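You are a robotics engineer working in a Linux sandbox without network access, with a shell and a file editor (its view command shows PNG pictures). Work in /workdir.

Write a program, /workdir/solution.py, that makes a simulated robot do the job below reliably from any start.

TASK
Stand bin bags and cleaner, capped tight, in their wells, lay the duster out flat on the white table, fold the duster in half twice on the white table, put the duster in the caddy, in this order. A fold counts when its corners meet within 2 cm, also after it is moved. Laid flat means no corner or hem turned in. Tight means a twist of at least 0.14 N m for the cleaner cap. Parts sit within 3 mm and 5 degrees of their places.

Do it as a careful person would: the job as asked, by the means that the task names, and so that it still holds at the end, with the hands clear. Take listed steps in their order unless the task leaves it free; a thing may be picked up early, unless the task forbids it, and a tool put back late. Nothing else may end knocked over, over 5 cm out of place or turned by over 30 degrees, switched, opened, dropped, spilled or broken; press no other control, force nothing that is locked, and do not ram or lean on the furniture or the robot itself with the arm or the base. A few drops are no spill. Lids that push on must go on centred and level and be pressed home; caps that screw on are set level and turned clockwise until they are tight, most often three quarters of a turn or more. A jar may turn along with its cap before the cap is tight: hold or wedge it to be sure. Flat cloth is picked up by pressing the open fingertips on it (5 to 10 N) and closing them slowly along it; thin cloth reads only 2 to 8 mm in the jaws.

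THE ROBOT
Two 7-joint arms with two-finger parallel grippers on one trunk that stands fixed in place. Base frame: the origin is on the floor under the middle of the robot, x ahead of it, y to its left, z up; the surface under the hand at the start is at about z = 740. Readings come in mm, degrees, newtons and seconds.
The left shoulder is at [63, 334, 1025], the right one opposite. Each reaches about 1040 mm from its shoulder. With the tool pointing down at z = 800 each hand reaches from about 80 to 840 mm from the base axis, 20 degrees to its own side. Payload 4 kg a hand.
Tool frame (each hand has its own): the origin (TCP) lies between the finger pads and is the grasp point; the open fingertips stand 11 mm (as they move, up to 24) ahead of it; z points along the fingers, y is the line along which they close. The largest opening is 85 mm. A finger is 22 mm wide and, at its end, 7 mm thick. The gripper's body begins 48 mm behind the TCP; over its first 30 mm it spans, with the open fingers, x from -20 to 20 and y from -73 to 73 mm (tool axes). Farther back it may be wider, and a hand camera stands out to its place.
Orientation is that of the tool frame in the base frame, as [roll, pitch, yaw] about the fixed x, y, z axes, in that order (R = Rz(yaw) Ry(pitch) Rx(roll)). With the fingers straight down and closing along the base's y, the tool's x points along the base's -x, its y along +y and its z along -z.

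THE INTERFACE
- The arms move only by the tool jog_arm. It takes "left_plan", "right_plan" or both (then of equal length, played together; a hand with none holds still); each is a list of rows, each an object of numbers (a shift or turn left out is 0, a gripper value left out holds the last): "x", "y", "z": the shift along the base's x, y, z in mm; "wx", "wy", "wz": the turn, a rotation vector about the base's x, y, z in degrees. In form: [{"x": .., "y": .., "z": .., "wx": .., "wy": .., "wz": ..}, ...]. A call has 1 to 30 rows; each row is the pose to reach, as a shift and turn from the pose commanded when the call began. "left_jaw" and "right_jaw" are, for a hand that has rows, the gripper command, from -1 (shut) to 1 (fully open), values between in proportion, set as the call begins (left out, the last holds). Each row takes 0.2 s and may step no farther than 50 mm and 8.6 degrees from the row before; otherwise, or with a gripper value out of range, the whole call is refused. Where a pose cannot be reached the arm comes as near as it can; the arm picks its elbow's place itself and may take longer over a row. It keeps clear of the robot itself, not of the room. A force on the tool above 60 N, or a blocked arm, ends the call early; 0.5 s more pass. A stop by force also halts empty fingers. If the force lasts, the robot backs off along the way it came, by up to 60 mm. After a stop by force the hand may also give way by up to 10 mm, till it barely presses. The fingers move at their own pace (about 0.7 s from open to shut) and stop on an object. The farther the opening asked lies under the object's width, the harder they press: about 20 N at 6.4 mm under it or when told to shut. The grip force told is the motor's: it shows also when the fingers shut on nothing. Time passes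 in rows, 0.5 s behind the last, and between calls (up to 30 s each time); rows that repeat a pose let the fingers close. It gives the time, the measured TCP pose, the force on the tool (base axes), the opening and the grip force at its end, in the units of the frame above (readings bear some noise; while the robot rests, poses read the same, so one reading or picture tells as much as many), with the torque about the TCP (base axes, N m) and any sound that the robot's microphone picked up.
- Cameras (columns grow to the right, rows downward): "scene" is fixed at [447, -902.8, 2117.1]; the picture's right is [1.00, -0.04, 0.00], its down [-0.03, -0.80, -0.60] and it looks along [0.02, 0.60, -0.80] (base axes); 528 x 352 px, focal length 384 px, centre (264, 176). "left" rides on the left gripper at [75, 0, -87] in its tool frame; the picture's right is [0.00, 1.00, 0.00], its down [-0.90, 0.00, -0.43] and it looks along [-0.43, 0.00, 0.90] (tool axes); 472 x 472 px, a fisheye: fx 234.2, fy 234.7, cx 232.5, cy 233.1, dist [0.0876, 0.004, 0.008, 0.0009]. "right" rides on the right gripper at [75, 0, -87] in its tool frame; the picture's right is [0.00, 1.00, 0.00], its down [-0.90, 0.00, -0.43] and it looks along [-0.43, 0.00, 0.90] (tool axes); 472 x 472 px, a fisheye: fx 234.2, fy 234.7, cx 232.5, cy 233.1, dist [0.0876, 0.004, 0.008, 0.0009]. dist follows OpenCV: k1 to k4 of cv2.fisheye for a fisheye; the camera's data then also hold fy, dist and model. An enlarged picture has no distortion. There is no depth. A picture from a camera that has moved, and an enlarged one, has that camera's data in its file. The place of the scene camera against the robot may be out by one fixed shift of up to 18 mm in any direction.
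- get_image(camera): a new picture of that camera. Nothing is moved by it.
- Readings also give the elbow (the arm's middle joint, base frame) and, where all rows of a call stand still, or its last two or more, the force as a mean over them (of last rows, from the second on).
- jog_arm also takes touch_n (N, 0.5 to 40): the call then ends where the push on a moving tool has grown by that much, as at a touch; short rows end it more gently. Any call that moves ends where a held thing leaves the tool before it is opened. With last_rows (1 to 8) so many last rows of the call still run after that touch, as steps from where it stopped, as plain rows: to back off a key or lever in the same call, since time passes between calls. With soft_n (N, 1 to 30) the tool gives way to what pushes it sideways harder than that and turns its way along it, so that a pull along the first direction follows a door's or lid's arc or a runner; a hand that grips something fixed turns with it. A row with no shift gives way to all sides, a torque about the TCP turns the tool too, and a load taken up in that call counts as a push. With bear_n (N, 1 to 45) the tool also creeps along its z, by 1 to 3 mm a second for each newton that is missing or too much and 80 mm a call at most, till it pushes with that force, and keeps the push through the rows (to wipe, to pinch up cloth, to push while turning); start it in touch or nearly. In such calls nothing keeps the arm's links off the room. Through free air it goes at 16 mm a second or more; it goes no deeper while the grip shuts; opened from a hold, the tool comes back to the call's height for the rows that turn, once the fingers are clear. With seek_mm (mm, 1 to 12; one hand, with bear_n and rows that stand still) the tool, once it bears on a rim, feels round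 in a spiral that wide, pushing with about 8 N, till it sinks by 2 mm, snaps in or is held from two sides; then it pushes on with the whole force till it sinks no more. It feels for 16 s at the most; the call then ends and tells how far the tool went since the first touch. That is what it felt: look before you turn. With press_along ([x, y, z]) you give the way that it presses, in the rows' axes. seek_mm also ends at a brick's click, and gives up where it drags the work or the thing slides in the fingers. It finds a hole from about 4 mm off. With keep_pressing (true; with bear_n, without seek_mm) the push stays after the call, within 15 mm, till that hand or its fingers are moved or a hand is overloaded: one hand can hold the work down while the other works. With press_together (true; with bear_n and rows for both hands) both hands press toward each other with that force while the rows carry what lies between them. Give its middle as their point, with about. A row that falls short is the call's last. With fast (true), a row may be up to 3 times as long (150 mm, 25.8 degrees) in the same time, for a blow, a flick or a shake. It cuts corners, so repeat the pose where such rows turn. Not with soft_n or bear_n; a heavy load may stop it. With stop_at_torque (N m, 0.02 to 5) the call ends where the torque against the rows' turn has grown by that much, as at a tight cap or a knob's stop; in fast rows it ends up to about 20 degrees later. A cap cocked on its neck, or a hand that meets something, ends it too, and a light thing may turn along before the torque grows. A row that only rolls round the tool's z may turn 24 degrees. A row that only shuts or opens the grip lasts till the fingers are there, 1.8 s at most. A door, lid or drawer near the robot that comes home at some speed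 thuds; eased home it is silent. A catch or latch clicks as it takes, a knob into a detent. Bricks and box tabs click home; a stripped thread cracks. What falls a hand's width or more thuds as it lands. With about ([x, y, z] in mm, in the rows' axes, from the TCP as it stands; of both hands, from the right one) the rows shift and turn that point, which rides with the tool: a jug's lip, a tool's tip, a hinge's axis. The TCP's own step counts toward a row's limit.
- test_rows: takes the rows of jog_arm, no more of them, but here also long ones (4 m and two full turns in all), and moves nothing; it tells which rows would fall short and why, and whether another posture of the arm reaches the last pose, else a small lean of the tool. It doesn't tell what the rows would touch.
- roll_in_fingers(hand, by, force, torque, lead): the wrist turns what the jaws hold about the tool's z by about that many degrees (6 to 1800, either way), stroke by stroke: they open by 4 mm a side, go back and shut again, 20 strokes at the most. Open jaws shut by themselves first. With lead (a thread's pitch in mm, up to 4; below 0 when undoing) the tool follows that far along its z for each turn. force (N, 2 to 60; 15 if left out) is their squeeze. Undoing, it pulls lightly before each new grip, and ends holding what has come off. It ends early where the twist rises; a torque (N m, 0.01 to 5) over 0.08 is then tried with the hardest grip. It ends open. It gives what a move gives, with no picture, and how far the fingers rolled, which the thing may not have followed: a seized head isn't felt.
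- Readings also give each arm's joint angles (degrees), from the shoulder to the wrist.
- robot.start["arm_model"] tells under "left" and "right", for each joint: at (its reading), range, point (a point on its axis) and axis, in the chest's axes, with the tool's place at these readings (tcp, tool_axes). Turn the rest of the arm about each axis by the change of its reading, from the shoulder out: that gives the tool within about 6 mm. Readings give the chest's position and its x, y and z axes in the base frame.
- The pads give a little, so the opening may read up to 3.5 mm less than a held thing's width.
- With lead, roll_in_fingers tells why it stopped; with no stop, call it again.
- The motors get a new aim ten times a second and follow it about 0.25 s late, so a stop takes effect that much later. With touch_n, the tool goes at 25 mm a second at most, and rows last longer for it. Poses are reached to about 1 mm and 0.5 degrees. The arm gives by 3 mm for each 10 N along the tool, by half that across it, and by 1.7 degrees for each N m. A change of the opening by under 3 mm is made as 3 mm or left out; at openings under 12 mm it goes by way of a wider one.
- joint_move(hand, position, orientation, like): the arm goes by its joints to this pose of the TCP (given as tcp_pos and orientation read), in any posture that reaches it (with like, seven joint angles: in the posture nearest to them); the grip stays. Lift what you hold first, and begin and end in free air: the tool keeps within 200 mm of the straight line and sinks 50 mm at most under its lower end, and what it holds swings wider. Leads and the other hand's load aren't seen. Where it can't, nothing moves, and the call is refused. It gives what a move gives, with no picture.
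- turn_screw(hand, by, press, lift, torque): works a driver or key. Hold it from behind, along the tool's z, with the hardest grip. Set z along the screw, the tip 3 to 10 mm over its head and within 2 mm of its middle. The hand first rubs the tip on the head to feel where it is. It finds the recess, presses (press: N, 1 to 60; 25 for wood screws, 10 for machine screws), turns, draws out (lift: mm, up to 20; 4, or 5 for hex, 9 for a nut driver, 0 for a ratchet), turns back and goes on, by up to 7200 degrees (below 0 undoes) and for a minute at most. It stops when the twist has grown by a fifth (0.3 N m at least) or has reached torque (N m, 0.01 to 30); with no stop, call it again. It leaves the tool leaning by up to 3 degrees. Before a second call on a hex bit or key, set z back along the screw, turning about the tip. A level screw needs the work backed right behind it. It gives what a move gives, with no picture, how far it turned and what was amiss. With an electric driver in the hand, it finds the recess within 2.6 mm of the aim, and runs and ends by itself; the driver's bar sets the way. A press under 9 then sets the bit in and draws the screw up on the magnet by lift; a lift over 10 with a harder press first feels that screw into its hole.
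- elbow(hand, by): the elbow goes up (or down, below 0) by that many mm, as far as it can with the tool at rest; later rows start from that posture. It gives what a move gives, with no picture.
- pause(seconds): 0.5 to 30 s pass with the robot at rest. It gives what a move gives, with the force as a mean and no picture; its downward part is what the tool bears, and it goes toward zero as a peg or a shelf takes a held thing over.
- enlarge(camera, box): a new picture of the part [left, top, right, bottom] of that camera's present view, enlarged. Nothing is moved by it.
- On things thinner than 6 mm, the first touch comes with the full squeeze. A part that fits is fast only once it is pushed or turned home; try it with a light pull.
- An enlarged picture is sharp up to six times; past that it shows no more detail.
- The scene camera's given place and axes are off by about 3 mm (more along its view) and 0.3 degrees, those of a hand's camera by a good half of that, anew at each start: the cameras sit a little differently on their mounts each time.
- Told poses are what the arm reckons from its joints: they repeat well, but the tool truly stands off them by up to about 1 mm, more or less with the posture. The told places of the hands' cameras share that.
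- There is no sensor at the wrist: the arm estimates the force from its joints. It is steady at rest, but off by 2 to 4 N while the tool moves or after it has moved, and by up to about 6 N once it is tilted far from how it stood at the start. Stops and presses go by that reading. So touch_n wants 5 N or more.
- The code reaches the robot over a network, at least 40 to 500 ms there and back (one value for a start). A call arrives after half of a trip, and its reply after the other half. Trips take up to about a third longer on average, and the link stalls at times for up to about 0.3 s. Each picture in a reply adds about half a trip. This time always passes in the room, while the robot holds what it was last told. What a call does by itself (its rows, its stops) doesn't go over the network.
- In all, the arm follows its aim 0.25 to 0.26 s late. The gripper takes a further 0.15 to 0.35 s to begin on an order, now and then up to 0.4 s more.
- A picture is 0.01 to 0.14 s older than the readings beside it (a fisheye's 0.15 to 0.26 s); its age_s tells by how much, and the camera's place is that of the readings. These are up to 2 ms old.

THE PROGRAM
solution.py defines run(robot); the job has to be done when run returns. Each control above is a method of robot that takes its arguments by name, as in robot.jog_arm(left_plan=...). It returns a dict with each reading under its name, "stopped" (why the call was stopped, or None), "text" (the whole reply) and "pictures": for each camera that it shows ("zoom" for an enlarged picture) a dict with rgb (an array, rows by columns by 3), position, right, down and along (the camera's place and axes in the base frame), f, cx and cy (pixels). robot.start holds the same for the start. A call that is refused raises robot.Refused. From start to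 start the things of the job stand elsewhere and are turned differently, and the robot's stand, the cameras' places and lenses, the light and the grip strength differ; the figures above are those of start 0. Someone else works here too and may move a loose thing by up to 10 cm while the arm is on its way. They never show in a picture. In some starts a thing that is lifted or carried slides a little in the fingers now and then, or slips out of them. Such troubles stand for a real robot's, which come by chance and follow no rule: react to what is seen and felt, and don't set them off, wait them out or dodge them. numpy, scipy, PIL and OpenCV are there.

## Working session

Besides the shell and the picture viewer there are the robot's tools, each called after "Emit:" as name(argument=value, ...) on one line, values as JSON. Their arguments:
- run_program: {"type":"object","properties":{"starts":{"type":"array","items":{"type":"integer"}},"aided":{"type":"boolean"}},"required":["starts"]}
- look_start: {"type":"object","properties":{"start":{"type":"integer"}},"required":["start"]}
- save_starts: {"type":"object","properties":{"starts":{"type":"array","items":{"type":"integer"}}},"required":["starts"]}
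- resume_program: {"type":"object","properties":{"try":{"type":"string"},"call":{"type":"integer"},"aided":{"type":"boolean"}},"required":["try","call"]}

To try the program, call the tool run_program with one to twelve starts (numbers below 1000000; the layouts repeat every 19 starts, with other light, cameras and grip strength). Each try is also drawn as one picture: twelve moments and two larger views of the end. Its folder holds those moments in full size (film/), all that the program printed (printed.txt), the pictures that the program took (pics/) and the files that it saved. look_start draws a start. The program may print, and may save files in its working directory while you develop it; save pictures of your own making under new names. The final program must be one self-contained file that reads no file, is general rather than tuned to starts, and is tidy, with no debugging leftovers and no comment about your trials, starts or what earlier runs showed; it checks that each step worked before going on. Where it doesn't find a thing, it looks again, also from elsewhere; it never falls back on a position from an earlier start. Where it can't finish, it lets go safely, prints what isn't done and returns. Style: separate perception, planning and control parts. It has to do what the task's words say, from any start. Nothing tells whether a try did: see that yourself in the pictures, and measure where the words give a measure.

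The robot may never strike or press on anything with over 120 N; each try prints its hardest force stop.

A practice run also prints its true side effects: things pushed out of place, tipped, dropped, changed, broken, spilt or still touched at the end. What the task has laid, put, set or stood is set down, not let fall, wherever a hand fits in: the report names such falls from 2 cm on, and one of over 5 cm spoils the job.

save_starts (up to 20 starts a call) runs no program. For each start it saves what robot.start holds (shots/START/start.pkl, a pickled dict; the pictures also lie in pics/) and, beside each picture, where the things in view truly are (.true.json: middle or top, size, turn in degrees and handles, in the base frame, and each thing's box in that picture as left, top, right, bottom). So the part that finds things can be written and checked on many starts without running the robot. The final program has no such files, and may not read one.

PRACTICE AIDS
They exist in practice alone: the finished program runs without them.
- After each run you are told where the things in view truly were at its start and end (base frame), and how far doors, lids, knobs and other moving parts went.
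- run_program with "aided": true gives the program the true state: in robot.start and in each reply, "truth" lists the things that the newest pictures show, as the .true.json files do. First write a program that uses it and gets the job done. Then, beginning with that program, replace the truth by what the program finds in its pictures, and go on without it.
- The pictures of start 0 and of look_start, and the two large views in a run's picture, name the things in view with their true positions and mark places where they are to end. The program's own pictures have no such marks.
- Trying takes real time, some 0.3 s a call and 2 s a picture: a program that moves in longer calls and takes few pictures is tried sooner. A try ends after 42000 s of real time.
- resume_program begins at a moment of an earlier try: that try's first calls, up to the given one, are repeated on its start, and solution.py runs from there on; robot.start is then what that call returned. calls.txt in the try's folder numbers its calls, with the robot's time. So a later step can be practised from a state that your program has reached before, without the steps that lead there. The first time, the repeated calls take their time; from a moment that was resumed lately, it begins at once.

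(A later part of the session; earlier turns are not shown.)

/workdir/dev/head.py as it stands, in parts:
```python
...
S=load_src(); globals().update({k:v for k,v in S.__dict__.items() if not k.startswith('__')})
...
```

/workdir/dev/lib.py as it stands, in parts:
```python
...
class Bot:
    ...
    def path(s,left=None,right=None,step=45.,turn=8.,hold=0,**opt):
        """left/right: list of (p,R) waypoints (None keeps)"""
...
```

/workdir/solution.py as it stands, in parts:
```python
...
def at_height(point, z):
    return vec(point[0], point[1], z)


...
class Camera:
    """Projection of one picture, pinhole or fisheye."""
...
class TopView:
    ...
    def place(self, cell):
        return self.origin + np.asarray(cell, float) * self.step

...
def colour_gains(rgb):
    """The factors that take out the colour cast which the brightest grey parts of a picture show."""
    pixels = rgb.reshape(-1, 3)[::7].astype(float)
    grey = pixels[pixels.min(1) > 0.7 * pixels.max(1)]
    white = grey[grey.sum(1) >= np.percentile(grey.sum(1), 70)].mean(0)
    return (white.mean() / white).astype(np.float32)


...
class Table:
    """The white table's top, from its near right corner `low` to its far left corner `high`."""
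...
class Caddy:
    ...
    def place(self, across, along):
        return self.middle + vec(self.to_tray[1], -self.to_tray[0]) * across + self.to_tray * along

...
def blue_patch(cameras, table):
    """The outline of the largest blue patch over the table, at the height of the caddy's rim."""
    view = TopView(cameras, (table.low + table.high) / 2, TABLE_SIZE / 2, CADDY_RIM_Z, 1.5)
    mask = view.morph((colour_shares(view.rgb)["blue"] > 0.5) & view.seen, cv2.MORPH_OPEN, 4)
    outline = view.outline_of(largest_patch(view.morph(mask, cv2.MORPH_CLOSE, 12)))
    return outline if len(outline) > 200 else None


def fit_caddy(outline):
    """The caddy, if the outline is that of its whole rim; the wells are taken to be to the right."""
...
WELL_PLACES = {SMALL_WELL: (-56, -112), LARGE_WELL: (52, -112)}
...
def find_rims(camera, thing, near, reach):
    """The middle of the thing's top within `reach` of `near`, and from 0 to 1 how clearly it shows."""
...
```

Emit:
look_start(start=414)

```text
t: 0.0
left_tcp_pos: [500.5, 211.6, 996.0]
left_orientation: [180.0, 0.0, -179.9]
left_wrist_force: [0.0, 0.0, 0.0]
left_ft_torque: [0.0, 0.0, 0.0]
left_opening: 85.2
left_grip_force: 0.2
left_joint angles: [-8.4, 26.7, -35.5, 86.7, 15.9, 71.7, 150.7]
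left_elbow: [242.1, 363.9, 1403.0]
right_tcp_pos: [476.9, -260.8, 1038.7]
right_orientation: [-180.0, 0.0, -180.0]
right_wrist_force: [0.0, 0.0, 0.0]
right_ft_torque: [0.0, 0.0, 0.0]
right_opening: 85.2
right_grip_force: 0.0
right_joint angles: [-35.6, 36.3, -78.6, 86.9, 35.6, 85.7, 136.7]
right_elbow: [252.1, -480.0, 1368.0]
chest position: [0.1, 0.1, 1024.8]
chest axes: [[1.0, 0.0004, 0.0], [-0.0004, 1.0, 0.0], [0.0, 0.0, 1.0]]
pictures: runs/117_start414/pics/000_scene.png, runs/117_start414/pics/000_right.png, runs/117_start414/pics/000_left.png
```

```bash
cd /workdir && sed -n 335,358p solution.py; python3 -c "
import json
d=json.load(open('shots/1820/pics/000_scene.true.json'))
for t in (d if isinstance(d,list) else d.get('things',d)): print({k:v for k,v in t.items() if k!='box'})"
```

```text
    """A round thing.

    `rims` are the radii of the circles on its top, whose edge has the colour `top`, if any.
    Its side has the colour `side` at the `marked` heights and not at the `plain` ones.
    """
    name: str
    radius: float
    height: float
    rims: tuple
    top: str
    side: str = ""
    marked: tuple = ()
    plain: tuple = ()


ROLL = Round("bin bag roll", 18.0, 120.0, (17.8,), "black", "black", (8, 30, 53, 97, 113), (66, 84))
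BOTTLE = Round("cleaner bottle", 25.0, 140.0, (3.5, 11.5, 12.5), "", "teal", (51, 96.5), (20, 36, 112))
CAP = Round("cleaner cap", 17.0, 21.0, (17.0,), "teal", "teal", (4, 17))
CAPPED = replace(BOTTLE, name="capped cleaner", height=147.0, rims=CAP.rims, top=CAP.top)
SMALL_WELL = Round("small well", 23.0, 45.0, (20.8, 22.6), "blue")
LARGE_WELL = Round("large well", 30.0, 45.0, (25.8, 28.0, 29.9), "blue")
WELL_PLACES = {SMALL_WELL: (-56, -112), LARGE_WELL: (52, -112)}


{'name': 'cleaner bottle', 'centre': [534.0, -470.0, 810.0], 'size': [50.0, 50.0, 140.0], 'yaw': 79.0, 'tilt': 0, 'foot_top_z': [740.0, 880.0]}
{'name': 'bin bag roll', 'centre': [508.0, -242.0, 800.0], 'size': [36.0, 36.0, 120.0], 'yaw': 61.0, 'tilt': 0, 'foot_top_z': [740.0, 860.0]}
{'name': 'cleaner cap', 'centre': [518.0, -24.0, 750.0], 'size': [34.0, 34.0, 21.0], 'yaw': -141.0, 'tilt': 0, 'foot_top_z': [740.0, 761.0]}
{'name': 'duster', 'centre': [637.0, 404.0, 761.0], 'corners': [[525.0, 452.0, 751.0], [592.0, 321.0, 743.0], [706.0, 323.0, 769.0], [678.0, 548.0, 743.0]], 'top_z': 803.0, 'own_corners': [[525.0, 452.0, 751.0], [625.0, 305.0, 745.0], [634.0, 338.0, 803.0], [678.0, 548.0, 743.0]], 'lies_open': 0.32}
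{'name': 'white table', 'top': [690.0, 40.0, 740.0], 'size': [1180.0, 560.0], 'yaw': -90.0}
{'name': 'caddy', 'top': [670.0, -230.0, 744.0], 'size': [214.0, 214.0], 'yaw': -90.0}
{'name': 'caddy', 'centre': [670.0, -270.0, 762.0], 'size': [300.0, 220.0, 45.0], 'yaw': -90.0, 'tilt': 0, 'foot_top_z': [740.0, 785.0]}
```

View /workdir/runs/117_start414/pics/000_right.png

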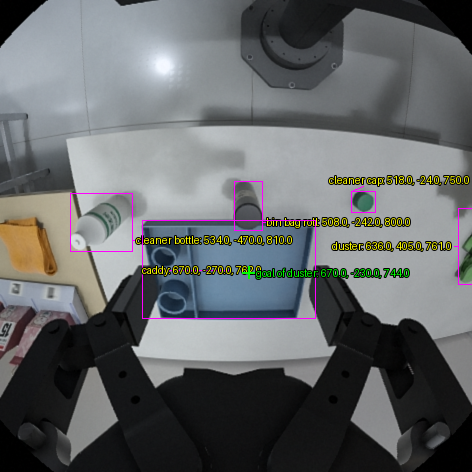

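```bash
cd /workdir && cat dev/head.py | head -20; python3 - <<'EOF'
import sys,glob,os,json
sys.path.insert(0,'/workdir')
import numpy as np, solution as S
from PIL import Image
def cam(f):
    d=json.load(open(f[:-3]+'json')); d={k:(np.array(v,float) if isinstance(v,list) else v) for k,v in d.items()}
    rgb=np.array(Image.open(f).convert('RGB')); d['rgb']=rgb*S.colour_gains(rgb); return S.Camera(d)
C={407:(470,-270),408:(570,-370),409:(470,-370),410:(620,-320),411:(570,-220),412:(570,-370),413:(620,-320),414:(670,-270),415:(670,-320),416:(520,-270),417:(570,-270),418:(620,-220)}
out=[]
for s,c in C.items():
    f=sorted(glob.glob(f'runs/116_start{s}/pics/*_zoom.png'),key=lambda f:int(os.path.basename(f).split('_')[0]))[0]
    k=cam(f); c=np.array(c,float); low=c+[-270,-290]
    caddy=S.fit_caddy(S.blue_patch([k],S.Table(low,low+S.TABLE_SIZE)))
    if caddy is None: continue
    r=[S.find_rims(k,w,S.at_height(caddy.place(*S.WELL_PLACES[w]),S.WELL_RIM_Z),10)[0][:2]-caddy.middle for w in (S.LARGE_WELL,S.SMALL_WELL)]
    out.append(np.ravel(r)); print(s,np.round(r,1).tolist())
print('median',np.median(out,0).round(1))
EOF
cmp solution.py tmp/cand_115.py && echo same-as-tested; grep -n "open(\|import os\|pickle\|truth\|imwrite\|\.save" solution.py; python3 -m pyflakes solution.py
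```

```text
import glob,pickle,cv2,sys,re,json,time
sys.path.insert(0,'/workdir/dev')
from viz import *
S=load_src(); globals().update({k:v for k,v in S.__dict__.items() if not k.startswith('__')})
def kept(run,name):
    f=sorted(glob.glob(f'/workdir/runs/{run}/k*_{name}.pkl'))[-1]; return pickle.load(open(f,'rb'))
def label(im,t): im=np.ascontiguousarray(im); cv2.putText(im,str(t),(4,14),0,0.5,(0,255,255),1); return im
def bgr(c): return np.clip(c.rgb[...,::-1],0,255).astype(np.uint8).copy()
def tr(T,name,key='centre'):
    return np.array([t for t in T if t['name']==name and key in t][-1][key])
407 [[50.1, -111.6], [-54.8, -112.6]]
408 [[50.7, -112.2], [-54.9, -113.0]]
409 [[50.0, -111.7], [-54.5, -112.5]]
410 [[49.1, -111.6], [-55.5, -112.1]]
411 [[49.7, -111.8], [-54.5, -112.8]]
412 [[49.3, -110.8], [-55.1, -111.7]]
413 [[49.1, -109.8], [-55.0, -110.6]]
414 [[50.5, -110.2], [-53.5, -111.3]]
415 [[48.9, -110.9], [-55.2, -111.8]]
416 [[50.2, -111.8], [-54.4, -111.7]]
417 [[49.7, -110.6], [-53.9, -111.7]]
418 [[49.1, -110.4], [-54.9, -110.7]]
median [  49.7 -111.2  -54.8 -111.8]
same-as-tested
python3.13: No module named pyflakes
```

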